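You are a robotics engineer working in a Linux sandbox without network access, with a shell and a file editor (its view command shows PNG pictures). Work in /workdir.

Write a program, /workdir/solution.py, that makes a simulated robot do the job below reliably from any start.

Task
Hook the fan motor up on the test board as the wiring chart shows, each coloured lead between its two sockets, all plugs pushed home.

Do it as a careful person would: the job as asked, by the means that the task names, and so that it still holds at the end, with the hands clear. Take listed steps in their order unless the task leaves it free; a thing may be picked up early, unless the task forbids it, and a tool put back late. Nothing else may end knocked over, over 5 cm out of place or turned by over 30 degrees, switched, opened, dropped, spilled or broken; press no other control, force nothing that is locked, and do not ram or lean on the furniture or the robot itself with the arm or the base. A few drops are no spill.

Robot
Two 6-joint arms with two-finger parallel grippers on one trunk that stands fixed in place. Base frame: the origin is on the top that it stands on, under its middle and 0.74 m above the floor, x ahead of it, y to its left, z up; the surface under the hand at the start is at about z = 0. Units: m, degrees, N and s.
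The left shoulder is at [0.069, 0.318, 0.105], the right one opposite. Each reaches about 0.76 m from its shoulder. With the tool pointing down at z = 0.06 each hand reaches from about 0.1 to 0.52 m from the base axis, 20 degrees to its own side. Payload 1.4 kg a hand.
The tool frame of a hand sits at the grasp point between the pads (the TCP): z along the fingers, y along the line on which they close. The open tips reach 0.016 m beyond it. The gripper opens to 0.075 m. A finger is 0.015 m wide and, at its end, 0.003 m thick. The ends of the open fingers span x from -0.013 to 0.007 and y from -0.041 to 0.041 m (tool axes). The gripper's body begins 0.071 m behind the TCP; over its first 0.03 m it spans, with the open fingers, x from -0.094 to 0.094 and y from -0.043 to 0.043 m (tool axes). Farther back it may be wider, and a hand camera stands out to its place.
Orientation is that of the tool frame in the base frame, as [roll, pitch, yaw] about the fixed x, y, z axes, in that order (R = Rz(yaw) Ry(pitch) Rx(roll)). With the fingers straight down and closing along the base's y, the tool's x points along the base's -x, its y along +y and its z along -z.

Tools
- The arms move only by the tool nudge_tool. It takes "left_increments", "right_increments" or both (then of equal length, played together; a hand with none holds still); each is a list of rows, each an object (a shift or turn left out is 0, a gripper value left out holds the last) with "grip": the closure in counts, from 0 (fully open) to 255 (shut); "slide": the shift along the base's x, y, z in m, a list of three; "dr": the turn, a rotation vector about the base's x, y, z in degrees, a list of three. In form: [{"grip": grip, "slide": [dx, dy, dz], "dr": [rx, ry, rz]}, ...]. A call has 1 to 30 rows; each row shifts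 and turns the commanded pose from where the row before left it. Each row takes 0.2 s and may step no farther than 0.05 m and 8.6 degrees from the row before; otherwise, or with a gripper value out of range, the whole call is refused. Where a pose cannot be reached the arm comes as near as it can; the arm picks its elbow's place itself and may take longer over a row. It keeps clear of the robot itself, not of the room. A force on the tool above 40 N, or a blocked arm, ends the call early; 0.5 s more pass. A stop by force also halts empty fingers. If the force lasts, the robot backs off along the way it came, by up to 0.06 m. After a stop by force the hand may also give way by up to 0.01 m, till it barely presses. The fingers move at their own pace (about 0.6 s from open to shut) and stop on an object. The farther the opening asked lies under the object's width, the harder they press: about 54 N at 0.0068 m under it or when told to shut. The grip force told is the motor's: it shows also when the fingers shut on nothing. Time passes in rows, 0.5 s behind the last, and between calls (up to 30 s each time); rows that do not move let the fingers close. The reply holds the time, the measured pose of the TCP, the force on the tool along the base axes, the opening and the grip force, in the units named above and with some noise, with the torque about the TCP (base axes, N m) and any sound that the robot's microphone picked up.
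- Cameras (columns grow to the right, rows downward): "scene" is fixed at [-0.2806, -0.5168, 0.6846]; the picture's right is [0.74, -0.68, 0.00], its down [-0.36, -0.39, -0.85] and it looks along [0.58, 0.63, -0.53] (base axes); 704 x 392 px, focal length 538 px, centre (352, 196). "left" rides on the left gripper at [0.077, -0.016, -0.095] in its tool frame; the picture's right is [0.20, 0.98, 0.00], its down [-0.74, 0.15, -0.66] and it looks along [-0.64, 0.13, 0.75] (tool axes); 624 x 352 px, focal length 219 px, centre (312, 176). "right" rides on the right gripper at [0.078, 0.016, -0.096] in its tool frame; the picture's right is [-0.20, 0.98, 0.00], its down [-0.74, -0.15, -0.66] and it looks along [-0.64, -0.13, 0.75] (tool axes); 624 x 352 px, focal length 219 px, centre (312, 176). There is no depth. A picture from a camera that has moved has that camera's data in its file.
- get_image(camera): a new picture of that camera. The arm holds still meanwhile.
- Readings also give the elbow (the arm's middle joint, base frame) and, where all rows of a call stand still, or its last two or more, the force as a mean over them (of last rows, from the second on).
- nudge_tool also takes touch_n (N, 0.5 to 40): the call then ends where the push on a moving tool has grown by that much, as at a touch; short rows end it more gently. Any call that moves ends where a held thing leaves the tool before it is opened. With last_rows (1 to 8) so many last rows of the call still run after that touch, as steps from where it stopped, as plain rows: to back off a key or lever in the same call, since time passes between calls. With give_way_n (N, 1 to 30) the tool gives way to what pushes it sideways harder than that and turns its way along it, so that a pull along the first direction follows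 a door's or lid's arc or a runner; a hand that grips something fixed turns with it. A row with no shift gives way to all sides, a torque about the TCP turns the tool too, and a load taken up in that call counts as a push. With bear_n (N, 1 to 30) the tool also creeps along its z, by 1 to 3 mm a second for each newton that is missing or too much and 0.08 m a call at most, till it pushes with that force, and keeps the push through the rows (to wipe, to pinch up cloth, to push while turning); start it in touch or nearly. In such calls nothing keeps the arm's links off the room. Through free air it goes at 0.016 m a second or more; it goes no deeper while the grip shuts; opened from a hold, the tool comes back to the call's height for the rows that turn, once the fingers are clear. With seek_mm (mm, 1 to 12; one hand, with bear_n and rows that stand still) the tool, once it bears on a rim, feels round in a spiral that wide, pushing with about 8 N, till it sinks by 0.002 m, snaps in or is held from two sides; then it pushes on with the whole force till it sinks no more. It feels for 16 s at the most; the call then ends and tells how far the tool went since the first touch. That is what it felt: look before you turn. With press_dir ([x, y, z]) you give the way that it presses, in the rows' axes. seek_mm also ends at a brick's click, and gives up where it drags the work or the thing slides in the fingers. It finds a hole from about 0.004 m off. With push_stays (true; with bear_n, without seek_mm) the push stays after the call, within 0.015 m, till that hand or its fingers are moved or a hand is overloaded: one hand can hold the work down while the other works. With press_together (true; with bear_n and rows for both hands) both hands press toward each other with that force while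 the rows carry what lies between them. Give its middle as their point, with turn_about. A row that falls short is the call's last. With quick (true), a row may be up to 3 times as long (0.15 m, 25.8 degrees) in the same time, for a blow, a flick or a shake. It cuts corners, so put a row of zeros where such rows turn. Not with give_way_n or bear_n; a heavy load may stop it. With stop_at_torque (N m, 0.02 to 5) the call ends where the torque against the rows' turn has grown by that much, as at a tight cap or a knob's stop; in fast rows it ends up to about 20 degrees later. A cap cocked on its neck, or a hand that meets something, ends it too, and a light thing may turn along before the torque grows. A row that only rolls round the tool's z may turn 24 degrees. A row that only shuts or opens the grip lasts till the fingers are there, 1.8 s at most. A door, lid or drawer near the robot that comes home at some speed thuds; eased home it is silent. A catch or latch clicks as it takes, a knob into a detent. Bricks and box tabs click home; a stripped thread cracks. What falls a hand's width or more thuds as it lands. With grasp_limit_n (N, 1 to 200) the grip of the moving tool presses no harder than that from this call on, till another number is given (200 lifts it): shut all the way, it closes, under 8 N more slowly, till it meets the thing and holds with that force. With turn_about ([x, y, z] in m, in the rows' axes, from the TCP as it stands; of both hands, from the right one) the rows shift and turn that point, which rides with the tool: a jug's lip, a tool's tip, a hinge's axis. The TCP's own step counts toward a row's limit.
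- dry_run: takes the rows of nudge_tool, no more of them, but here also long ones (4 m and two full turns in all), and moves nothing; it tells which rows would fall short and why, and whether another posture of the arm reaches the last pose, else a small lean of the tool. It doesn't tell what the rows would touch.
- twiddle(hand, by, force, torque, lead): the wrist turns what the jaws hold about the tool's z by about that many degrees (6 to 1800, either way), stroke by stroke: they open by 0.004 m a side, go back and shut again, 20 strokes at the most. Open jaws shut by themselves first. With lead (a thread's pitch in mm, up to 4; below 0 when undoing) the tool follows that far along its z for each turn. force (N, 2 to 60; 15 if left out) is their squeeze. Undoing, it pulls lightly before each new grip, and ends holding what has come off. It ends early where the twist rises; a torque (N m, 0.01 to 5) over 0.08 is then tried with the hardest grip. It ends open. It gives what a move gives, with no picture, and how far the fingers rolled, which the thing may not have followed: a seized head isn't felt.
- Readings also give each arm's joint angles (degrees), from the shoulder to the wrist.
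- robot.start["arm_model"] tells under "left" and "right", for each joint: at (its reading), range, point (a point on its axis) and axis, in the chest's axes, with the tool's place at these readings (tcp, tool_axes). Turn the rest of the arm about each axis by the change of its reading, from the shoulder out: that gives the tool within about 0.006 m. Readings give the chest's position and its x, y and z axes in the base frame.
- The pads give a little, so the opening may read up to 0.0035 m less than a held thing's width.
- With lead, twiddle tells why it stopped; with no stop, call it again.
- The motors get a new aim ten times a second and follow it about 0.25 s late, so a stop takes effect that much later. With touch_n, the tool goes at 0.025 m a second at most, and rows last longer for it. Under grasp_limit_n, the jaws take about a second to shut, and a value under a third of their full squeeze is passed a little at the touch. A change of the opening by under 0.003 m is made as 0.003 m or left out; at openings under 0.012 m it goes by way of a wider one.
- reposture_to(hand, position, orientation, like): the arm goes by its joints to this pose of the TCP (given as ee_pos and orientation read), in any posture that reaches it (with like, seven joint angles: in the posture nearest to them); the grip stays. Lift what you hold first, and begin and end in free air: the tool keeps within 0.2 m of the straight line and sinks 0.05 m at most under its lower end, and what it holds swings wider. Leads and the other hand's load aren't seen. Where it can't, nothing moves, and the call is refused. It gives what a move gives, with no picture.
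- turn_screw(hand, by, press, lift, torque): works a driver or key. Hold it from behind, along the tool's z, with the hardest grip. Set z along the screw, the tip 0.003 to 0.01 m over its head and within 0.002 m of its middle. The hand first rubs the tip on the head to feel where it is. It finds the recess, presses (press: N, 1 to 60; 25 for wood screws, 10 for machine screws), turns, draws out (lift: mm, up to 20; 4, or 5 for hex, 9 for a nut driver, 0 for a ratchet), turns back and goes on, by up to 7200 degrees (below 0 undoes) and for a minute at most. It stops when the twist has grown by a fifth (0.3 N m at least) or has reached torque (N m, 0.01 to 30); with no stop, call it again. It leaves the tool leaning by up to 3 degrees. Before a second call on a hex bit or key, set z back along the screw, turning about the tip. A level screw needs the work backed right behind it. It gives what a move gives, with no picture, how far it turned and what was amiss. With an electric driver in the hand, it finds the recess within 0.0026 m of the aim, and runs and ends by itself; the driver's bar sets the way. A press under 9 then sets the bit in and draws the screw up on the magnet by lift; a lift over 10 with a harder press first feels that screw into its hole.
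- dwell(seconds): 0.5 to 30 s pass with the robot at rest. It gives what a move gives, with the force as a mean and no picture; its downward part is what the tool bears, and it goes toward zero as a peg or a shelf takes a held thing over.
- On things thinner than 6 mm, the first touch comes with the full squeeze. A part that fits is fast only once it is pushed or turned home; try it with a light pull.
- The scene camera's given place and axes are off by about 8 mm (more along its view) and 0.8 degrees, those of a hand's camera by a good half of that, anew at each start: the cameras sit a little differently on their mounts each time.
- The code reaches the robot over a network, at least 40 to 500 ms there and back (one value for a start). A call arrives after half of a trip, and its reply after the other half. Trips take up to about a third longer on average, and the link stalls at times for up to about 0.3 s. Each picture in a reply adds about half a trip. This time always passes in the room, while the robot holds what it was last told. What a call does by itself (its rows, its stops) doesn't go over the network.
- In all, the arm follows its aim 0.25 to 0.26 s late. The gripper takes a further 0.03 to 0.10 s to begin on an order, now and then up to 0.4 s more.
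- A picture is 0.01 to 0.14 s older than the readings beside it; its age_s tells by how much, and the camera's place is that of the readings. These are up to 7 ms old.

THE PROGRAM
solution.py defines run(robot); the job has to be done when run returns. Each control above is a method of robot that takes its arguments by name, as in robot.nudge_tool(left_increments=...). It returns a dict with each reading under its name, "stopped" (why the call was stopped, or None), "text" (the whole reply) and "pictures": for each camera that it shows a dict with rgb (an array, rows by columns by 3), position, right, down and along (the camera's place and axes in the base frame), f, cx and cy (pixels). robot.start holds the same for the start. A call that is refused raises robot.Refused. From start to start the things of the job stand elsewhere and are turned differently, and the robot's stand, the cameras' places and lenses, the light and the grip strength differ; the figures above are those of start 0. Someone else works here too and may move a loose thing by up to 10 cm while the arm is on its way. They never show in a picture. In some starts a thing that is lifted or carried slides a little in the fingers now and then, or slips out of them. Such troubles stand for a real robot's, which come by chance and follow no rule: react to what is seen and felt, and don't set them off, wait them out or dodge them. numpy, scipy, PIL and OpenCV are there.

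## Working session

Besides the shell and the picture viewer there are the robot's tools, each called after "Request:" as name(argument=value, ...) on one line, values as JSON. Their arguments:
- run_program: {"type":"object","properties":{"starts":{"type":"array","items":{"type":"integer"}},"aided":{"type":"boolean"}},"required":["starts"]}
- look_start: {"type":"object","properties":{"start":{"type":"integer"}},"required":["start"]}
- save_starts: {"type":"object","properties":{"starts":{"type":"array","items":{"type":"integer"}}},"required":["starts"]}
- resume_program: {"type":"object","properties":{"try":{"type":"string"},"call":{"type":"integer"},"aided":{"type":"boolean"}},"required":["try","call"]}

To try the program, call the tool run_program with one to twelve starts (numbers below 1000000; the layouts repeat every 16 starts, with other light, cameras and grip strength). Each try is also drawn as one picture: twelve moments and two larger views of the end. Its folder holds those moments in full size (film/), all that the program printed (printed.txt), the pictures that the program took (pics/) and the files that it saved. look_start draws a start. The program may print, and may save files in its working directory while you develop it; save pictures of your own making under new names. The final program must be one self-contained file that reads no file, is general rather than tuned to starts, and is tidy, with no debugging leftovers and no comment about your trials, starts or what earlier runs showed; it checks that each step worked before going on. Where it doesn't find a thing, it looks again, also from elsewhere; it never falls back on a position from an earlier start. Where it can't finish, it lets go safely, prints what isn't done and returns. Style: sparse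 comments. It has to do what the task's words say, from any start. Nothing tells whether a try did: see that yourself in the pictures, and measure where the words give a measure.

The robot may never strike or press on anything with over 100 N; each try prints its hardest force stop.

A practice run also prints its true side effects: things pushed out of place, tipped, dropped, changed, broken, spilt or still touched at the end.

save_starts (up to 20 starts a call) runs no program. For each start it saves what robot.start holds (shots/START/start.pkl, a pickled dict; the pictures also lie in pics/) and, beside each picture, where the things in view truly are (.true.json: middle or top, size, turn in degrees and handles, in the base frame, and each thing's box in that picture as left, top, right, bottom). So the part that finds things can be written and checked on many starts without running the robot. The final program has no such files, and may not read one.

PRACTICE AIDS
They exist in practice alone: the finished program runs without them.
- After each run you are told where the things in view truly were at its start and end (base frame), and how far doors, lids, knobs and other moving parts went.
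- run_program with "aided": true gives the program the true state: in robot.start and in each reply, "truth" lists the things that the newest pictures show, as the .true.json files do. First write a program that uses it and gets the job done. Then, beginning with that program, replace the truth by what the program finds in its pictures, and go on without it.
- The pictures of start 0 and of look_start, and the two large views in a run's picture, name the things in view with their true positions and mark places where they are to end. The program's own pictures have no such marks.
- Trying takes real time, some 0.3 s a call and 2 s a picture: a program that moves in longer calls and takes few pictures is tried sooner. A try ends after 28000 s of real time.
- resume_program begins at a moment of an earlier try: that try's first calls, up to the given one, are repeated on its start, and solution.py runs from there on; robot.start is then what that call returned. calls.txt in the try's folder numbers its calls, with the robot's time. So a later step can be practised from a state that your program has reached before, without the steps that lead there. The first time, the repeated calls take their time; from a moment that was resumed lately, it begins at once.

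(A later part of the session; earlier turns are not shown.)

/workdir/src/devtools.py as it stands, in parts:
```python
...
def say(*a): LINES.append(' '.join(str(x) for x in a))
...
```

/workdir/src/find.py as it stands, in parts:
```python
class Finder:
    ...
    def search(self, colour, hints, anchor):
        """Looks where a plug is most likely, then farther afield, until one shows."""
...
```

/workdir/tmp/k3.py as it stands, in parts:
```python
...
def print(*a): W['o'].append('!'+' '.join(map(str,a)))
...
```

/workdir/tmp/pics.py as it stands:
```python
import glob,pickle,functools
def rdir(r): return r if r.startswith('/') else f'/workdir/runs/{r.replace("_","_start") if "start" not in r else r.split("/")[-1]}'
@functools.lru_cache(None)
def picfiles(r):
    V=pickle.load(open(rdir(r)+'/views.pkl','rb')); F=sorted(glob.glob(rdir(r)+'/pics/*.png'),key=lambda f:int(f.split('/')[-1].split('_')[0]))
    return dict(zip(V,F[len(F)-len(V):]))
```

```bash
cd /workdir; cat src/plugs.py src/find.py; cat tmp/sub.py; cat src/devtools.py exp/j4.py
```

```text
# Mean and spread of lightness, log red/green and log green/blue, measured against the table top.
PLASTICS = {"blue": [[-0.43, -0.58, -0.86], [0.35, 0.12, 0.14]], "brown": [[-0.71, 0.27, 0.1], [0.3, 0.045, 0.08]],
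            "white": [[0.3, -0.14, -0.24], [0.3, 0.035, 0.06]], "yellow": [[-0.22, 0.03, 1.1], [0.35, 0.06, 0.25]],
            "red": [[-0.67, 0.98, -0.15], [0.35, 0.2, 0.09]], "black": [[-1.15, -0.12, -0.23], [0.3, 0.04, 0.08]],
            "purple": [[-0.38, 0.29, -0.98], [0.35, 0.08, 0.17]]}
SURFACES = np.array([[[0, 0, 0], [0.35, 0.035, 0.07]], [[-0.66, 0.07, 0.01], [0.45, 0.04, 0.09]],
                     [[0.29, -0.11, -0.16], [0.3, 0.03, 0.05]], [[0.14, -0.15, -0.26], [0.3, 0.03, 0.05]],
                     [[0.11, -0.04, 0.28], [0.35, 0.03, 0.08]], [[0.04, -0.28, -0.34], [0.35, 0.04, 0.06]]])
TONE = np.array([[1 / 3, 1, 0], [1 / 3, -1, 1], [1 / 3, 0, -1]], np.float32)
CONTRAST = {"black": 0.87, "brown": 0.97}  # shadows blur the outline of dark plugs
RADIUS, PIN, HOLD = 0.0065, 0.017, 0.033
RANGE = 0.35
# Points of a plug's outline: distance from the tip, from the axis, outward normal along and across, and weight.
OUTLINE = np.array([[s, side * t, ns, side * nt, w] for side in (-1, 1) for s, t, ns, nt, w in
                    [(s, 0.0063, 0, 1, 1) for s in (0.02, 0.025, 0.03, 0.035, 0.04)]
                    + [(PIN, 0.0037, -1, 0, 1), (PIN, 0.005, -0.9, 0.3, 1), (0.0445, 0.005, 0.4, 0.9, 1),
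                       (0.049, 0.0035, 0.15, 1, 1), (0.054, 0.0029, 0.1, 1, 0.8), (0.06, 0.0018, 0, 1, 0.6),
                       (0.066, 0.0018, 0, 1, 0.4)]])


class Plug:
    """A plug's place: the tip of its pin, and the way that it points."""

    def __init__(self, tip, axis, score=0.0):
        self.tip, self.axis, self.score = tip, axis, score

    def at(self, distance):
        return self.tip - distance * self.axis

    def near(self, other, gap=0.012):
        return norm(self.at(HOLD) - other.at(HOLD)) < gap


def climb(score, start, spread, rng, rounds=8):
    """Cross-entropy search for the best score near `start`."""
    mean, cov = np.array(start, float), np.diag(np.square(spread))
    for _ in range(rounds):
        x = rng.multivariate_normal(mean, cov, 160, method="cholesky")
        elite = x[np.argsort(-score(x))[:20]]
        mean, cov = elite.mean(0), 0.25 * cov + 0.9 * np.cov(elite.T)
    return mean, float(score(mean[None])[0])


class Scene:
    """A hand camera's picture, sorted by colour with the help of what is known to stand in it."""

    def __init__(self, cell, arm, view):
        self.cell, self.view, self.shares = cell, view, {}
        h, w = view.rgb.shape[:2]
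        rays = view.ray(np.stack(np.meshgrid(np.arange(2, w, 4), np.arange(2, h, 4)), -1))
        boxes = np.r_[[[-0.03 - cell.board[0], -0.6, -1, 0.43, 0.6, 0]], cell.boxes].reshape(-1, 2, 3)
        t = (boxes - cell.local(view.position)) / (rays @ rot([0, 0, cell.board[2]]) + 1e-9)[..., None, None, :]
        near = t.min(-2).max(-1)
        near = np.where((near > 0) & (near < t.max(-2).min(-1)), near, 9.0)
        self.depth, surface = near.min(-1), np.where(near.min(-1) < 9, near.argmin(-1), len(boxes))
        self.hidden = cv2.resize((surface >= len(SURFACES)).astype(np.uint8), (w, h), interpolation=cv2.INTER_NEAREST)
        self.hide_robot(arm)
        tone, known = view.log @ TONE, self.hidden[2::4, 2::4] == 0
        light = tone[2::4, 2::4][known] - SURFACES[surface[known], 0]
        self.light = np.median(light if len(light) > 50 else tone.reshape(-1, 3), 0).astype(np.float32)
        self.tone = tone - self.light

    def hide_robot(self, arm):
        view, w = self.view, self.view.opening / 2
        finger = np.array([[x, w + y, z] for y0, y1, z, xs in ((-0.0005, 0.0035, 0.016, (0.007, -0.007)),
                                                               (-0.0005, 0.032, -0.066, (0.008, -0.094)))
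                           for x in xs for y in (y0, y1)] + [[0.008, w + 0.029, -0.048]])
        palm = np.array([[x, y, z] for x in (-0.094, 0.008) for y in (-0.05, 0.05) for z in (-0.066, -0.09)])
        p, R = view.tool
        for part in (finger, finger * [1, -1, 1], palm):
            cv2.fillConvexPoly(self.hidden, cv2.convexHull(view.project(p + part @ R.T).astype(np.int32)), 1)
        centres, radii = self.cell.spheres(arm.twin, arm.twin.q, arm.twin.opening)
        feet = [a.chain.base + [0, y, 0] for a in self.cell.arms for y in (-0.065, 0, 0.065)] + [np.zeros(3)]
        self.hide(np.r_[centres, feet], np.r_[radii + 0.015, [0.05] * 7])

    def hide(self, centres, radii):
        ball = unit(np.random.default_rng(0).normal(size=(40, 3)))
        for centre, radius in zip(centres, radii):
            if (centre - self.view.position) @ self.view.axes[:, 2] > radius + 0.01:
                outline = cv2.convexHull(self.view.project(centre + radius * ball).astype(np.int32))
                cv2.fillConvexPoly(self.hidden, outline, 1)

    @cached_property
    def odds(self):
        kinds, tone = {**PLASTICS, **{k: SURFACES[k] for k in (0, 1, 4, 5)}}, blur(self.tone, 0.6)
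        odds = {k: (1 + np.square((tone - mean) / spread).sum(-1) / 5) ** -4 / spread.prod()
                for k, (mean, spread) in zip(kinds, np.array(list(kinds.values()), np.float32))}
        total = sum(odds.values())
        return {k: odds[k] / total for k in PLASTICS}

    @cached_property
    def edges(self):
        """The structure tensor at twice the picture's size, scaled so that all clear edges count alike."""
        rgb = cv2.resize(np.exp(self.view.log / 2), None, fx=2, fy=2, interpolation=cv2.INTER_CUBIC)
        dv, du = np.gradient(blur(rgb, 1.0), axis=(0, 1))
        tensor = np.dstack([(du * du).sum(2), (du * dv).sum(2), (dv * dv).sum(2)])
        return tensor / (cv2.dilate(tensor[..., 0] + tensor[..., 2], np.ones((9, 9))) + 0.02)[..., None]

    def share(self, colour):
        """For each pixel, how much of it shows this plastic."""
        if colour not in self.shares:
            rgb = self.view.rgb.astype(np.float32)
            sure = cv2.morphologyEx((self.odds[colour] > 0.5).astype(np.float32), cv2.MORPH_OPEN, np.ones((3, 3)))
            own, ground = (blur(rgb * mask[..., None], 4) / (blur(mask, 4)[..., None] + 1e-4)
                           for mask in (sure, 1 - cv2.dilate(sure, np.ones((5, 5)))))
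            mix = ((rgb - ground) * (own - ground)).sum(-1) / (np.square(own - ground).sum(-1) + 200)
            stray = np.square(rgb - ground - mix[..., None] * (own - ground)).sum(-1) / (np.square(rgb).sum(-1) + 3000)
            mix = np.clip(2 * mix - 0.5, 0, 1) * np.minimum(100 * blur(sure, 4), 1) * np.exp(-stray / 0.006)
            self.shares[colour] = blur(np.maximum(mix, self.odds[colour]), 0.7)
        return self.shares[colour]

    def masked(self, colour):
        image = np.where(self.hidden, np.float32(np.nan), self.share(colour))
        image[[0, -1]] = image[:, [0, -1]] = np.nan
        return image

    def match(self, image, tip, axis, rough):
        """How well colours and edges show plugs at these places, from 0 to about 1."""
        ray = tip - 0.03 * axis - self.view.position
        side = unit(np.cross(axis, ray))
        back = np.cross(side, unit(ray))
        s, t, ns, nt, weight = OUTLINE.T
        bulge = abs((unit(ray) * axis).sum(-1, keepdims=True)) * np.sqrt(RADIUS ** 2 - t ** 2) * (ns < 0)
        edge = tip[:, None] - s[:, None] * axis[:, None] + t[:, None] * side[:, None] - bulge[..., None] * back[:, None]
        width = (1.8 if rough else 1) * np.maximum(1.3 * norm(ray) / self.view.f, 0.0014)[:, None, None]
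        step = width * (ns[:, None] * back[:, None] + nt[:, None] * side[:, None])
        inner, outer = self.view.sample(image, edge - step), self.view.sample(image, edge + step)
        fill = np.average(np.nan_to_num(inner - outer), 1, weight)
        if rough:
            return fill
        u, v = np.moveaxis(unit(self.view.project(edge + step) - self.view.project(edge)), -1, 0)
        sharp = (self.view.sample(self.edges, edge) * vector(u * u, 2 * u * v, v * v)).sum(-1) * np.isfinite(inner + outer)
        return 0.45 * fill + 0.7 * np.average(sharp, 1, weight) * np.clip(fill / 0.25, 0, 1)

    def covers(self, points):
        """Whether the picture would show a plug there."""
        ray = points - self.view.position
        free = 1 - cv2.dilate(self.hidden, np.ones((15, 15), np.uint8))
        return (self.view.shows(points, 12) & (norm(ray) < RANGE - 0.03) & (-unit(ray)[:, 2] > 0.4)
                & (self.view.sample(free, points[None])[0] > 0))

    def spots(self, colour):
        """Places where this plastic shows as a patch as wide as a plug."""
        solid = ((self.share(colour) > 0.4) & (self.hidden == 0)).astype(np.uint8)
        depth = cv2.resize(self.depth, solid.shape[::-1], interpolation=cv2.INTER_NEAREST)
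        pixels = blur(cv2.distanceTransform(solid, cv2.DIST_L2, 5), 1.0)
        width, found = pixels * depth / self.view.f, []
        peaks = (pixels == cv2.dilate(pixels, np.ones((9, 9)))) & (pixels > 2) & (width > 0.0035) & (width < 0.016)
        for v, u in sorted(np.argwhere(peaks), key=lambda at: abs(width[tuple(at)] - RADIUS)):
            ray = self.view.ray([u + 0.5, v + 0.5])
            spot = self.view.position + ray * (depth[v, u] - RADIUS / max(-ray[2], 0.3))
            if -unit(ray)[2] > 0.35 and norm(spot - self.view.position) < RANGE and all(norm(spot - other) > 0.012 for other in found):
                found.append(spot)
        return found[:10]


def fit_plug(scene, colour, spot):
    """The plug that best explains the picture near this place; one that rests on something is preferred."""
    cell, image = scene.cell, scene.masked(colour)

    def shape(x):
        axis = np.cos(x[:, 4:]) * level(x[:, 3]) + np.sin(x[:, 4:]) * UP
        return x[:, :3] + 0.03 * axis, axis

    def score(x, rough=False):
        tip, axis = shape(x)
        gap = (cell.room(tip[:, None] - [[0], [PIN], [0.043]] * axis[:, None]) - [0.002, RADIUS, RADIUS]).min(1)
        return scene.match(image, tip, axis, rough) - 0.03 * (np.log1p((gap / 0.0015) ** 2) + np.log1p((x[:, 4] / 0.07) ** 2))

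    yaw, along, across = (a.ravel() for a in np.meshgrid(np.arange(24) * math.pi / 12, np.arange(-3, 4), [-1, 0, 1]))
    seeds = np.c_[spot + 0.004 * along[:, None] * level(yaw) + 0.003 * across[:, None] * level(yaw + 1.57), yaw, 0 * yaw]
    rough = score(seeds, rough=True)
    seeds = seeds[[rough.argmax(), np.argmax(rough - (np.cos(yaw - yaw[rough.argmax()]) > -0.5))]]
    x, best = max((climb(score, seed, [0.003, 0.003, 0.002, 0.15, 0.08], cell.rng) for seed in seeds), key=lambda r: r[1])
    return Plug(*(part[0] for part in shape(x[None])), best / CONTRAST.get(colour, 1))


def find_plugs(scene, colour):
    found = []
    for plug in sorted((fit_plug(scene, colour, spot) for spot in scene.spots(colour)), key=lambda plug: -plug.score):
        if plug.score > 0.35 and not any(plug.near(other, 0.01) for other in found):
            found.append(plug)
    return found


class Elevation:
    """A picture of a socket, redrawn on the upright plane through it that faces the camera; lengths in mm."""

    ACROSS, UPWARD, LIFTS = np.arange(-10, 11), np.arange(-14, 15), np.arange(-6, 53)  # shifts, in quarter mm

    def __init__(self, scene, name):
        self.scene, self.colour, self.place = scene, COLOURS[name], scene.cell.socket(name)
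        self.ray = scene.view.position - self.place
        z, y = np.mgrid[-96:210, -56:57, :1][:2] / 4000
        self.grid = self.place + y * unit(np.cross(UP, self.ray)) + z * UP

    def slope(self, height):
        return (self.ray[2] - height / 1000) / norm(self.ray[:2])

    def arc(self, radius, height, span):
        turn = np.linspace(0.06, span, 12)
        return np.c_[radius * np.sin(turn), height - radius * self.slope(height) * np.cos(turn)]

    def shoulder(self):
        z, rings = np.arange(25, 35, 0.7), np.arange(20, 39.5, 0.1)
        radii = np.interp(rings, [25.5, 31.2, 39.5], [6.3, 3.7, 2.6])
        return np.c_[np.sqrt((radii ** 2 - ((z[:, None] - rings) / max(self.slope(28), 0.1)) ** 2).max(1)), z]

    def across(self, image, half, shifts):
        """The outward gradients along a line and its mirror image, for all shifts; clear edges count alike."""
        slopes = np.stack(np.gradient(image, axis=(1, 0)), -1)
        slopes /= (cv2.dilate(norm(norm(slopes)), np.ones((9, 9))) + 0.4)[..., None, None]
        points, normals = (np.r_[a, a * [-1, 1]] for a in (half, unit(np.gradient(half, axis=0)[:, ::-1] * [1, -1])))
        col, row = (np.round(4 * points).astype(int) + [56, 96]).T[..., None, None]
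        return np.einsum("pzyck,pk->pzyc", slopes[(row + shifts[:, None]).clip(0, len(image) - 1), col + self.ACROSS], normals)

    def lift(self):
        """How far the plug stands above its seat, in m, and how clearly that shows, from 0 to 1."""
        view, shifts = self.scene.view, self.LIFTS[:, None] + self.UPWARD
        if not (view.shows(self.place, 10) and norm(self.ray) < 0.32 and 0.25 < self.slope(0) < 2.2):
            return 0.0, 0.0
        grey = np.exp((self.scene.light + PLASTICS["black"][0]) * [0, 1, 1] @ np.linalg.inv(TONE))
        rgb, barrel = blur(view.sample(np.exp(view.log), self.grid) / grey, 1.5), np.s_[100:190, 40:72]
        tint, heights = np.median(rgb[barrel], (0, 1)), np.unique(shifts)
        rim = (np.maximum(self.across(rgb, self.arc(8.4, 0, 1.4), self.UPWARD).sum(-1) / math.sqrt(3), 0) ** 3).mean(0)
        body = cv2.dilate((norm(self.across(rgb, self.shoulder(), heights)) ** 3).mean(0), np.ones((1, 3)))
        if self.colour != "black":
            plastic = np.maximum(rgb @ unit(tint - (self.colour != "white") * tint.mean()), 0)[..., None]
            body = 0.3 * body + 0.7 * (np.maximum(-self.across(plastic, self.arc(6.3, 0.7, 1.2), heights), 0) ** 3).mean((0, 3))
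        body = body[shifts - heights[0]]
        fit = rim + body - 0.002 * (self.UPWARD[:, None] ** 2 + self.ACROSS ** 2)
        best = np.unravel_index(fit.argmax(), fit.shape)
        signs = [rim[best[1:]] - 0.3, body[best] - 0.25, view.sample(self.scene.odds[self.colour], self.grid)[barrel].mean()]
        detail = norm(view.project(self.place + 0.001 * UP) - view.project(self.place))
        return self.LIFTS[best[0]] / 4000, np.clip(np.divide(signs, 0.3), 0, 1).prod() * min(detail, 1) ** 2


class Finder:
    """Keeps track of the loose plugs, and searches for them."""

    def __init__(self, cell):
        self.cell, self.known, self.duds = cell, {colour: [] for colour in PLASTICS}, []
        grid = cell.place(plane_grid(-0.33, 0.42, -0.58, 0.59, RADIUS, 0.025)).reshape(-1, 3)
        for height in (0.012, DECK):
            grid[cell.room(grid) < 0, 2] = height + RADIUS
        self.grid = grid[(cell.room(grid) > 0) & (grid[:, 0] > 0)]

    def trust(self, plug):
        """A plug's score, less what speaks against it: the print on the board, or a grip that found nothing."""
        on_board = self.cell.off_plate(plug.at(HOLD)) == 0
        return plug.score - 0.2 * on_board - 0.12 * sum(plug.near(dud) for dud in self.duds)

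    def trusted(self, colour, least=0.5):
        return sorted((plug for plug in self.known[colour] if self.trust(plug) > least), key=self.trust)[::-1]

    def look(self, arm):
        scene = Scene(self.cell, arm, arm.look())
        for colour, old in self.known.items():
            found = find_plugs(scene, colour)
            self.known[colour] = found + [plug for plug in old if not scene.covers(plug.at(np.c_[[PIN, 0.05]])).all()
                                          and not any(plug.near(new, 0.02) for new in found)]
        return scene

    def search(self, colour, hints, anchor):
        """Looks where a plug is most likely, then farther afield, until one shows."""
        cell, local = self.cell, self.cell.local(self.grid)
        outside = norm(np.maximum(abs(local[:, :2] - [0.1, 0]) - [0.155, 0.2], 0))
        weight = np.where(outside > 0, np.exp(-outside / 0.1), 0.2) * (0.02 if hints else 1)
        weight = weight + sum(np.exp(-norm(self.grid - hint) / 0.04) for hint in hints)
        if anchor is not None:
            weight = weight * (norm(self.grid - anchor) < TETHER + 0.12)
        self.known[colour] = []
        outlooks = [cell.outlooks(arm, [-0.25, -0.5, 0.07], [0.3, 0.5, 0.22], self.grid, 0.95, 0.035) for arm in cell.arms]
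        for k in range(12 if anchor is None else 4):
            options = []
            for arm, (q, seen, rays) in zip(cell.arms, outlooks):
                worth = (seen * np.clip((RANGE - norm(rays)) / 0.15, 0, 1)) @ weight / weight.sum()
                worth *= np.exp(-0.25 * abs(q - arm.q).max(1))
                options.append((worth.max(), arm, q[worth.argmax()]))
            _, arm, q = max(options, key=lambda option: option[0])
            cell.travel(arm, q, OPEN, then=[q])
            scene = self.look(arm)
            if self.trusted(colour, 0.55 - 0.025 * k):
                return self.trusted(colour, 0.55 - 0.025 * k)
            weight = weight * np.where(scene.covers(self.grid), 0.1, 0.9)
            weight = weight + sum(0.05 * weight.sum() * np.exp(-norm(self.grid - plug.at(HOLD)) / 0.015)
                                  for plug in self.trusted(colour, 0.35) if plug.score > 0.35)
        return []


def survey(cell):
    """Looks at the standing plugs from side after side: how far each is above its seat, and how clearly that showed."""
    sockets, lifts = cell.place(SOCKET_XYZ), np.arange(-0.0015, 0.013, 0.0001)
    outlooks = [cell.outlooks(arm, [-0.14, -0.3, 0.06], [0.22, 0.3, 0.18], sockets, 1.25, 0.02, 1.0) for arm in cell.arms]
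    arms = [arm for arm, outlook in zip(cell.arms, outlooks) for _ in outlook[0]]
    q, seen, rays = (np.concatenate(part) for part in zip(*outlooks))
    slope = -rays[..., 2] / norm(rays[..., :2])
    worth = seen * (slope < 2) * np.minimum(0.2 * norm(rays[..., :2]) / norm(rays) ** 2, 1) ** 2
    standing = np.array([name in cell.seated for name in SOCKETS])
    for other in sockets[standing]:
        apart, turn = norm(sockets - other), wrap(bearing(rays) - bearing(sockets - other))
        worth *= 1 - 0.9 * ((apart > 0) & (apart * abs(turn) < 0.012) & (apart * slope < 0.045))
    votes = np.zeros((len(sockets), len(lifts)))
    for _ in range(20):
        need = np.maximum(1.2 - votes.max(1), 0) * standing
        if need.max() < 0.3:
            break
        ease = np.exp([-0.1 * abs(posture - arm.q).max() for arm, posture in zip(arms, q)])
        k = np.argmax(worth @ need ** 2 * ease)
        worth = worth * (1 - 0.85 * (worth[k] > 0.5 * worth) * np.exp(-(norm(unit(rays) - unit(rays[k])) / 0.3) ** 2))
        cell.travel(arms[k], q[k], OPEN, then=[q[k]])
        scene = Scene(cell, arms[k], arms[k].look())
        for row, name in zip(votes, SOCKETS):
            lift, weight = Elevation(scene, name).lift()
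            row += weight * np.exp(-((lifts - lift) / 0.0012) ** 2)
    return dict(zip(SOCKETS, zip(lifts[votes.argmax(1)], votes.max(1))))
def sub(f,*pairs):
    s=open('/workdir/'+f).read()
    for a,b in zip(pairs[::2],pairs[1::2]):
        assert s.count(a)==1,(f,a,s.count(a)); s=s.replace(a,b)
    open('/workdir/'+f,'w').write(s)


import pickle, os, time, sys, copy, traceback
np.set_printoptions(precision=4, suppress=True, linewidth=200)
cv2.setNumThreads(1)
def TR(az,lean,tilt=0): return tool_axes(math.radians(az),math.radians(lean),math.radians(tilt))
class Rec:
    def __init__(s,robot,base=0): s.r=robot; s.start=robot.start; s.Refused=robot.Refused; s.log=[('start',None,robot.start)]; s.last=robot.start; s.base=base
    def __getattr__(s,name):
        if name.startswith('__'): raise AttributeError(name)
        def f(**kw):
            out=getattr(s.r,name)(**kw); o=dict(out); o['pictures']={k:{a:b for a,b in p.items() if a!='rgb'} for k,p in out.get('pictures',{}).items()}; s.log.append((name,kw,o))
            if 'left_ee_pos' in out: s.last=out
            return out
        return f
LINES=[]; VIEWS={}; CTX={}; EVENTS=[]
def callno(): return len(CTX['rec'].log)-1+CTX['rec'].base
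def say(*a): LINES.append(' '.join(str(x) for x in a))
def mm(v): return np.round(np.asarray(v)*1000,1)
def who(n=2): return '/'.join(f.name for f in traceback.extract_stack()[-n-3:-n] if f.name not in('wrapped','run','wire'))
def event(kind,**kw): EVENTS.append(dict(kw,kind=kind,call=callno(),t=CTX['rec'].last['time_s'],colour=CTX.get('colour'),name=CTX.get('name')))
View.__getstate__=lambda s:{k:x for k,x in s.__dict__.items() if k not in('rgb','log')}
_look=Arm.look
def look(self):
    v=_look(self)
    if 'rec' in CTX:
        cell=CTX['job'].cell; o=self.twin; v.call=callno()
        VIEWS[v.call]=dict(v.__getstate__(),side=self.side,who=who(),held=self.held and (self.held.tip.copy(),self.held.axis.copy()),colour=CTX.get('colour'),name=CTX.get('name'),boxes=cell.boxes,other=(o.q,o.opening))
        say(f'#{v.call} look {self.side[0]} {who()}')
    return v
Arm.look=look
_run=Arm.run
def arm_run(self,path,*a,**kw):
    try: _run(self,path,*a,**kw)
    finally:
        if 'rec' in CTX: rep(self,who()+f' n{len(path)}')
Arm.run=arm_run
def rep(arm,tag=''):
    p,R=arm.pose(); g,G=arm.pose(arm.want); out=arm.robot.last; cell=CTX['job'].cell
    extra=[l for l in out['text'].split('\n') if not any(l.startswith(k) for k in ('time_s','left_','right_','chest','left joints allow','right joints allow'))]
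    ins=CTX.get('ins'); tip=f' tip{mm(ins.tip())}' if ins and arm.held is not None else ''
    say(f"#{callno()} {out['time_s']} {arm.side[0]} {tag} p{np.round(cell.local(p)*1000).astype(int)} e{mm(p-g)} r{np.round(np.degrees(rotvec(R@G.T)),1)} F{arm.force} op {arm.opening}{tip}",extra or '')
def spy(owner,name,before=None,after=None):
    f=owner[name] if isinstance(owner,dict) else getattr(owner,name)
    def wrapped(*a,**kw):
        if 'rec' not in CTX: return f(*a,**kw)
        if before: before(*a,**kw)
        try: out=f(*a,**kw)
        except TROUBLES as e:
            if not hasattr(e,'told'): e.told=1; say('SETBACK',name,e if isinstance(e,Setback) else traceback.format_exc()); event('setback',where=name,why=str(e) if isinstance(e,Setback) else 'ERROR '+str(e))
            raise
        if after: after(out,*a,**kw)
        return out
    owner.__setitem__(name,wrapped) if isinstance(owner,dict) else setattr(owner,name,wrapped)
def pl(p): cell=CTX['job'].cell; return f"{np.round(cell.local(p.at(HOLD))*1000).astype(int)} yaw {np.degrees(bearing(p.axis)):.0f} pitch {np.degrees(np.arcsin(p.axis[2])):.0f} s{p.score:.2f}"
def _connect(job,colour): CTX.update(colour=colour,name=None,ins=None); checkpoint(job,f'c{callno()}'); say('=====',colour,job.vacant(colour),'cpu %.0f'%time.process_time()); event('connect'); finish(CTX['rec'],False)
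spy(Job,'connect',_connect)
spy(Job,'fetch',None,lambda out,job,c:(CTX.update(name=out[1]),event('fetched',side=out[0].side,angle=angle_of(out[0].held))))
spy(Job,'put_down',lambda *a:(CTX.update(ins=None),event('put_down')))
spy(globals(),'hoist',lambda *a:(event('hoist'),CTX.update(hoisted=a[2])))
def _laid(o,job,c,arm,name):
    L=[l for l in CTX['legs'] if l[0] is CTX.get('hoisted')]
    if not L: return event('note',text='NOLAY')
    _,spot,axis=L[0]; t='lay%s%.0f'%(np.round(job.cell.local(spot)[:2]*1000).astype(int),np.degrees(bearing(axis))); say('   ',t); event('note',text=t,spot=spot,axis=axis)
spy(Job,'lay_out',lambda job,c,arm,name:CTX.update(name=name,ins=None,legs=[]),_laid)
spy(globals(),'hoist_legs',None,lambda o,cell,arm,start,spot,axis,then:CTX.setdefault('legs',[]).append((o[1],spot,axis)))
spy(Job,'recover')
spy(Cell,'untangle',lambda *a:event('note',text='UNTANGLE'))
spy(Job,'reseat',lambda *a:event('note',text='FREE'))
spy(Socket,'pull',lambda s:(CTX.update(ins=s),event('note',text='pull')))
spy(Socket,'clear',lambda s,w:event('note',text='SWEEP'))
spy(Socket,'unblock',lambda s:(CTX.update(ins=None),event('note',text='UNBLOCK')))
spy(Socket,'grasp',lambda s:CTX.update(ins=s))
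def _plan(w,job,plug,names,arms):
    if 'prospect' not in who(3): say('   plan',pl(plug),'->','none' if len(w)==1 else f'{w[1].side} cost {w[0]:.2f} phi {np.degrees(w[3]):.0f} open {w[4]} to {w[5]}'); CTX['plug']=plug
spy(Job,'plan',None,_plan)
spy(Finder,'look',None,lambda sc,f,arm:say('   known',CTX['colour'],[pl(p) for p in f.known[CTX['colour']][:4]]))
spy(globals(),'take',lambda cell,arm,*a:event('take',plug=pl(CTX['plug'])))
spy(globals(),'pivot',lambda cell,arm,wall:(CTX.update(ins=None),say('   wall',wall),event('pivot',wall=wall,var=0,angle=angle_of(arm.held))))
spy(globals(),'gauge',None,lambda o,cell,arm,wall,flat:(say('   GAUGE T',mm(o.tip),'phi %.1f'%np.degrees(angle_of(o))),event('gauge',tip=o.tip.copy(),angle=angle_of(o),wall=wall,side=arm.side)))
spy(Socket,'face',None,lambda o,s:(say('   FACE %.0f'%np.degrees(s.tried[-1]),'outlet',s.arm.outlet,'mate at %.0f'%np.degrees(bearing(s.mate-s.place))),event('note',text='h%.0f/%.0f'%(np.degrees(s.tried[-1]),np.degrees(bearing(s.mate-s.place))))))
spy(Socket,'approach',lambda s:CTX.update(ins=s),lambda o,s:say('   T',mm(s.arm.held.tip),'phi %.1f'%np.degrees(angle_of(s.arm.held)),'socket corr',mm(s.place-s.cell.place(SOCKETS[CTX['name']]))))
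spy(Socket,'wiggle',None,lambda o,s,spot:event('wiggle',tip=s.tip()))
spy(Socket,'enter',None,lambda o,s:event('entered',T=(s.place+s.tip()[2]*UP-s.arm.pose()[0])@s.arm.pose()[1],guess=s.arm.held.tip.copy(),ok=o))
spy(Socket,'land',None,lambda o,s,spot:event('land',spot=spot,tip=s.tip()))
def _seated(o,s,limit):
    p,R=s.arm.pose(); T=(s.place-HOME*UP-p)@R; ax=-UP@R
    say('   SEATED T',mm(T),'phi %.1f side %.1f'%(np.degrees(np.arctan2(ax[0],ax[2])),np.degrees(ax[1]))); event('seated',T=T,axis=ax,side=s.arm.side,guess=s.arm.held.tip.copy(),snap=s.arm.snapped)
spy(Socket,'seat',None,_seated)
def finish(rec,full=True):
    open('say.txt','w').write('\n'.join(LINES)+'\n')
    if full: pickle.dump(rec.log,open('log.pkl','wb')); pickle.dump(VIEWS,open('views.pkl','wb')); pickle.dump(EVENTS,open('events.pkl','wb'))
class _P(pickle.Pickler):
    def persistent_id(s,o):
        if isinstance(o,Rec) or type(o).__name__ in('Fake','Sim'): return 'robot'
        if isinstance(o,type) and globals().get(o.__name__) is o and o.__module__ not in ('builtins',) and not o.__module__.startswith(('scipy','numpy')): return o.__name__
def checkpoint(job,name):
    with open(name+'.pkl','wb') as f: _P(f).dump(job)
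def restore(robot,f):
    class U(pickle.Unpickler):
        def persistent_load(s,k): return robot if k=='robot' else globals()[k]
    return U(open(f,'rb')).load()
def session(robot,body,resume=None):
    rec=Rec(robot,int(resume.split('/c')[-1][:-4]) if resume else 0); job=restore(rec,resume) if resume else Job(rec); CTX.update(rec=rec,job=job)
    import builtins; globals()['print']=lambda *a:say('PRINT',*a)
    try: body(job)
    except Exception: say(traceback.format_exc()); builtins.print('CRASH',traceback.format_exc()[-300:])
    finally:
        checkpoint(job,f'c{callno()}'); finish(rec); builtins.print('undone',job.undone(),'setbacks',sum(e['kind']=='setback' for e in EVENTS),'cpu %.0f'%time.process_time())
spy(Elevation,'lift',None,lambda o,e:(say('   LIFT',CTX['ins'].name,'%.1f w%.2f'%(1000*o[0],o[1])),event('opened',socket=CTX['ins'].name,lift=o[0],weight=o[1]),event('note',text='[%.1f/%.1f]'%(1000*o[0],o[1]))) if 'leave' in who(3) else None)
spy(globals(),'survey',lambda cell:(checkpoint(CTX['job'],f'c{callno()}'),event('review')),lambda o,cell:(say('   SURVEY',{n:(round(1000*l,1),round(w,1)) for n,(l,w) in o.items()}),event('reviewed',result=o)))
spy(Job,'take_seated',lambda job,name:(CTX.update(colour=COLOURS[name],name=name,ins=None),checkpoint(job,f'c{callno()}'),say('===== TAKE',name),event('regrip',state=job.cell.seated[name])))
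spy(globals(),'wedge',lambda *a:event('note',text='WEDGE'))
spy(Socket,'leave',lambda s,*a:CTX.update(ins=s))
spy(Socket,'shove'); spy(Job,'mend'); spy(Job,'withdraw')
_Job,_main=Job,run
def full(robot):
    def body(job):
        globals()['Job']=lambda robot:(globals().__setitem__('Job',_Job),job)[1]
        _main(job.cell.robot)
    session(robot,body)
run=full
```

```bash
cd /workdir; cat tmp/load.py; cat tmp/p1.py; ls tries 2>/dev/null | tail -5; ls | head -50; cat tmp/keep.py
```

```text
exec(open('/workdir/dev.py').read()); loadsrc('see','arm','cell','plugs','find','moves','job','devtools'); exec(open('/workdir/tmp/pics.py').read())
class Run:
    def __init__(s,r):
        s.r=r; s.d=rdir(r); s.log=pickle.load(open(s.d+'/log.pkl','rb')); s.V=pickle.load(open(s.d+'/views.pkl','rb')); s.E=pickle.load(open(s.d+'/events.pkl','rb'))
        s.cks=sorted(int(f.split('/c')[-1][:-4]) for f in glob.glob(s.d+'/c[0-9]*.pkl'))
    def job(s,call=1e9): return restore(Fake(s.log),f'{s.d}/c{max([c for c in s.cks if c<=call] or s.cks[:1])}.pkl')
    def view(s,k):
        v=View.__new__(View); v.__dict__.update(s.V[k]); v.rgb=s.pic(k); v.log=np.log(v.rgb.astype(np.float32)+8); return v
    def pic(s,k):
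        if not hasattr(s,'P'):
            s.P={}
            for f in glob.glob(f'/workdir/keep/{s.r}_*.pkl'): s.P.update(pickle.load(open(f,'rb')))
        return (cv2.imdecode(np.frombuffer(s.P[k],np.uint8),1) if k in s.P else cv2.imread(picfiles(s.r)[k]))[...,::-1].copy()
    def scene(s,k):
        job=s.job(k); cell=job.cell; v=s.view(k); arm=cell.arms[v.side=='right']; o=arm.twin=cell.arms[v.side=="left"]; o.q,o.opening=v.other; cell.boxes=v.boxes
        return Scene(cell,arm,v)
def draw(sc,plugs,im=None):
    im=sc.view.rgb.copy() if im is None else im
    for p in plugs:
        for d,col in ((0,(255,0,0)),(0.017,(0,255,0)),(0.055,(0,0,255))): cv2.circle(im,tuple((sc.view.project(p.at(d))-.5).round().astype(int).tolist()),1,col,-1)
    return im
def true_map(r):
    # maps true base-frame points into the program's frame, by the seated plugs
    cell=r.job().cell; col={n:c for c in WIRING for n in WIRING[c]}; o=[]
    for n,kw,x in r.log[::5]:
        for t in x.get('truth',[]):
            if t['name'].endswith('plug') and abs(t['centre'][2]-.057)<.0006 and min(t['tilt'],180-t['tilt'])<2:
                nm=min(WIRING[t['name'].split()[0]],key=lambda n:norm(cell.place(SOCKETS[n])-t['centre'])); o.append(np.array(t['centre'])-SOCKETS[nm])
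    o=np.median(o,0)*[1,1,0]
    return lambda p:cell.place(np.array(p)-o)
import pickle,glob,sys,re
for d in sorted(glob.glob(f'/workdir/runs/{sys.argv[1]}_start*')):
    L=open(d+'/say.txt').read().split('\n'); out=[]; cur=None
    for l in L:
        if l.startswith('====='): 
            if cur and len(cur)>2: out.append(cur)
            cur=[l.split()[1][:4]+':'+l.split()[2].strip("[',]")]
        elif 'seat/shove' in l and cur is not None:
            z=float(re.search(r'tip\[(.*?)\]',l)[1].split()[-1]); s='%.0f'%-z+('*' if 'snap' in l else '')
            if len(cur)>1 and not cur[-1].endswith(';'): cur[-1]+=','+s
            else: cur.append(s)
        elif 'SEATED' in l: cur[-1]+=';'
        elif 'LIFT' in l and len(cur)>1: cur[-1]=cur[-1][:-1]+'['+l.split()[2]+'];'
    if cur and len(cur)>2: out.append(cur)
    print(d[-3:],' | '.join(' '.join(c) for c in out)[:420])
__pycache__
dev.py
exp
keep
lst.py
mg.py
mk.sh
mont.py
old
pics
runs
sh.py
shots
sim.py
solution.py
src
start0
tmp
import sys; exec(open('/workdir/tmp/load.py').read())
for d in sorted(glob.glob(f'/workdir/runs/{sys.argv[1]}_start*')):
    r=Run(sys.argv[1]+'_'+d.split('start')[-1]); F=picfiles(r.r)
    ks=[k for k,v in r.V.items() if 'calibrate' not in v['who']]
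    os.makedirs('/workdir/keep',exist_ok=True)
    for i in range(0,len(ks),60):
        pickle.dump({k:open(F[k],'rb').read() for k in ks[i:i+60] if k in F},open(f'/workdir/keep/{r.r}_{i//60}.pkl','wb'))
    print(r.r,len(ks),sum(k in F for k in ks),end='; ')
```

```bash
cd /workdir; cat > tmp/q1.py <<'E'
import glob,re,collections,numpy as np
rows=[]
for d in sorted(glob.glob('/workdir/runs/03[0-3]_start*')+glob.glob('/workdir/runs/029_start*')):
    try: L=open(d+'/say.txt').read().split('\n')
    except: continue
    cur=[]
    for l in L:
        if 'seat/shove' in l:
            cur.append((float(re.search(r'op ([\d.]+)',l)[1]),'snap' in l,'force' in l))
        elif cur and not l.startswith('#'):
            rows.append((d[-12:],cur[0][0],cur[-1][0],any(c[1] for c in cur),any(c[2] for c in cur))); cur=[]
print(len(rows))
b=collections.defaultdict(list)
for r in rows: b[round(r[1]*1000/0.2)*0.2].append(r)
for k in sorted(b): print('%.1f'%k,len(b[k]),'snap',sum(r[3] for r in b[k]),'lost',sum(r[2]<0.0105 for r in b[k]),'force',sum(r[4] for r in b[k]))
E
python3 tmp/q1.py; python3 tmp/ev.py 033 | cut -c1-330 | head -70
```

```text
718
11.0 1 snap 0 lost 1 force 1
11.2 6 snap 4 lost 0 force 0
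11.4 8 snap 7 lost 2 force 1
11.6 268 snap 220 lost 0 force 1
11.8 250 snap 213 lost 0 force 1
12.0 157 snap 101 lost 0 force 0
12.2 28 snap 18 lost 0 force 0
## 033_start192
35 pur [-56 -269 7] y89 p-0 s0.92 r-45>B g5 NOLAY !50 socket B is out of reach put
416 blu [-152 312 7] y158 p-0 s0.83 l57>COM g11 h82/149 L13x !463 blue plug did not get into socket COM put UNBLOCK h75/149 h90/149 h38/149
598 survey 20 views t1604 L:0.8/1.2 RUN:0.9/1.4
## 033_start193
192 red [-41 202 12] y113 p-1 s0.62 l-63>HI g51 !218 plug did not come upright in fingers put
239 red [-111 -287 7] y154 p-0 s0.84 l63>HI !254 left arm stopped: stopped in row 11 (left hand): held thing 
259 red !271 no loose red plug in sight
271 regrip 3 home h90/95 FREE pull !284 plug did not come out of socket 3
284 regrip 3 suspect h53/95 [0.2/1.0]
296 red !309 no loose red plug in sight
309 regrip 3 home h38/95 FREE pull lay[  50 -275]-120 h-90/-78 L1 OK [0.5/0.8]
432 yel [74 -271 7] y-49 p-2 s0.71 l-63>MID g8 h60/-166 L1 ok-nosnap pull h30/-166 SWEEP L2 ok-nosnap pull h82/-166 SWEEP L3 OK [-1.5/0.0]
712 survey 20 views t1998 RUN:0.7/1.0
## 033_start194
211 red [-41 -269 7] y-125 p0 s0.94 l81>HI g30 h-90/-165 L1 ok-nosnap pull h-98/-165 SWEEP L2 ok-nosnap pull h-68/-165 SWEEP L2 OK [0.5/0.0]
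324 yel [-120 -240 7] y-125 p-1 s0.77 l75>MID g22 h-90/-165 L2 ok-nosnap pull h-105/-165 SWEEP L2 ok-nosnap pull h-75/-165 SWEEP L3 ok-nosnap pull h-112/-165 SWEEP L2 OK [1.0/0.3]
511 blu [-119 334 7] y147 p1 s0.84 l57>COM g29 h82/150 L1 ok-nosnap pull h75/150 SWEEP L2 ok-nosnap pull h98/150 SWEEP L3 OK [0.2/0.3]
638 survey 29 views t1844 L:0.7/2.2 COM:0.7/0.6 LOW:3.0/0.0 AUX:0.3/0.7
698 regrip LOW unchecked h-98/-165 [11.8/0.0]
707 survey 30 views t2033 L:0.9/1.1 A:0.7/1.5 LOW:-1.5/0.0
## 033_start195
223 yel [-150 96 8] y166 p-2 s0.80 r75>MID g26 h105/-166 L2 OK [3.8/0.7] pull h105/-166 SWEEP L2 ok-nosnap pull h75/-166 SWEEP L3 ok-nosnap pull h105/-166 SWEEP L4 OK [0.0/0.9]
579 survey 28 views t1698 MID:7.4/0.1 HI:0.9/2.3
636 regrip MID unchecked h120/-166 [0.2/1.0]
645 survey 28 views t1875 LOW:0.2/0.9 MID:0.2/0.2 HI:1.2/2.0
## 033_start196
127 whi [-130 -86 8] y-177 p-2 s0.77 r75>LOW g27 h98/-167 L2 ok-nosnap pull h98/-167 SWEEP L2 OK [0.2/1.0]
174 yel [163 -263 7] y105 p-0 s0.74 r69>2 !184 right arm stopped: stopped in row 11 (right hand): held thin
253 red [-93 225 7] y-114 p-2 s0.90 l57>3 g27 lay[-150  -50]160 h-112/178 L1 ok-nosnap pull h-105/178 SWEEP L5 OK [8.0/0.0]
540 survey 17 views t1469 
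## 033_start197
195 red [73 -255 7] y-114 p-1 s0.89 WEDGE !209 fingers did not shut on a plug
209 red [73 -254 7] y-114 p-1 s0.94 WEDGE !223 fingers did not shut on a plug
223 red [72 -254 7] y-114 p-1 s0.88 WEDGE !237 fingers did not shut on a plug
237 regrip 3 home h-22/-70 FREE pull lay[  25 -300]-120 h-60/-84 L1 OK [0.8/0.8]
382 whi [168 255 7] y-89 p-1 s0.78 l75>1 !391 left arm stopped: stopped in row 11 (left hand): held thing 
527 blu [-113 328 7] y151 p1 s0.84 l57>COM g30 h75/149 L1 ok-nosnap pull h90/149 SWEEP L3 OK [0.2/0.0]
641 survey 22 views t1938 COM:0.8/1.0
## 033_start199
96 blu [-53 407 7] y92 p0 s0.80 l57>COM g0 h75/150 L2 ok-nosnap pull h75/150 SWEEP L13x !159 blue plug did not get into socket COM put UNBLOCK h82/150 h82/150 h38/150
196 blu [5 295 7] y-121 p-1 s0.91 l51>COM g-25 !218 plug did not come upright in fingers put
224 blu [-7 363 7] y167 p1 s0.78 l63>COM g0 h75/150 SWEEP L12 ok-nosnap pull h75/150 !284 plug has shifted in fingers put
291 regrip N home h7/61 FREE pull lay[-125  -50]-100 h-82/-121 L1 OK [0.8/1.0]
317 blu [-114 -57 7] y-115 p0 s0.95 r75>COM g29 h90/150 SWEEP L13x !365 blue plug did not get into socket COM put UNBLOCK h75/150 h90/150 h30/150
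640 bla [-129 -47 6] y-106 p0 s1.01 r63>A !658 right arm stopped: stopped in row 11 (right hand): held thin
848 survey 20 views t2362 
## 033_start201
364 whi [-75 295 7] y37 p1 s0.85 l-63>LOW g2 h68/-166 L4 OK [1.0/0.0]
410 blu !413 no way to take blue plug
518 bro [-148 274 7] y-158 p1 s0.86 l57>L g30 h-53/-90 L1 ok-nosnap pull h-38/-90 SWEEP L6 OK [0.5/0.1]
575 survey 20 views t1594 L:0.8/1.1
## 033_start202
34 pur [30 -285 7] y78 p1 s0.84 r57>B !53 right arm stopped: stopped in row 6 (right hand): held thing
216 red [-88 227 7] y-86 p-1 s0.94 l57>3 g17 lay[-150 -125]-120 h-82/-155 L4 OK [0.5/1.0]
563 survey 14 views t1709 
## 033_start204
35 pur [49 -251 7] y94 p0 s0.85 r51>B g27 lay[-150 -100]120 h90/159 L2 !62 right arm stopped: stopped in row 2 (right hand): force on t pull !69 plug did not come out of socket B
69 regrip B suspect h-128/159 !78 fingers did not shut on a plug
302 yel [-132 -74 8] y121 p-0 s0.72 l75>2 g21 lay[-150 -125]-160 h-75/-146 L1 ok-nosnap pull h-98/-146 SWEEP L2 ok-nosnap pull h-68/-146 SWEEP L3 OK [0.5/0.9]
374 yel [-115 -144 10] y-154 p-1 s0.76 l81>MID g31 h-90/-167 L1 ok-nosnap pull h-75/-167 SWEEP L2 OK [0.2/0.5]
619 survey 22 views t1771 
## 033_start205
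245 yel [159 -237 7] y3 p-1 s0.91 l-45>2 g54 !259 plug did not come upright in fingers put
322 yel [1 -276 7] y-58 p-1 s0.86 l-63>MID g54 !341 plug did not come upright in fingers put
585 survey 28 views t1629 COM:0.6/0.7 RUN:0.7/1.4
## 033_start206
221 yel [-53 -290 8] y-117 p-2 s0.78 r75>MID g35 !239 plug did not come upright in fingers put
244 yel [-52 -278 8] y176 p2 s0.67 r57>MID g27 h105/-166 L2 ok-nosnap pull h105/-166 SWEEP L2 ok-nosnap pull h82/-166 SWEEP L2 ok-nosnap pull h105/-166 SWEEP L3 ok-nosnap pull !325 yellow plug did not get into socket MID put UNBLOCK h112/-166
343 yel [-169 145 7] y-135 p1 s0.84 l57>MID g28 h-90/-166 SWEEP L2 ok-nosnap pull h-53/-166 SWEEP L5 ok-nosnap pull h-98/-166 SWEEP L2 ok-nosnap pull h-75/-166 SWEEP L3 OK [2.0/0.0]
```

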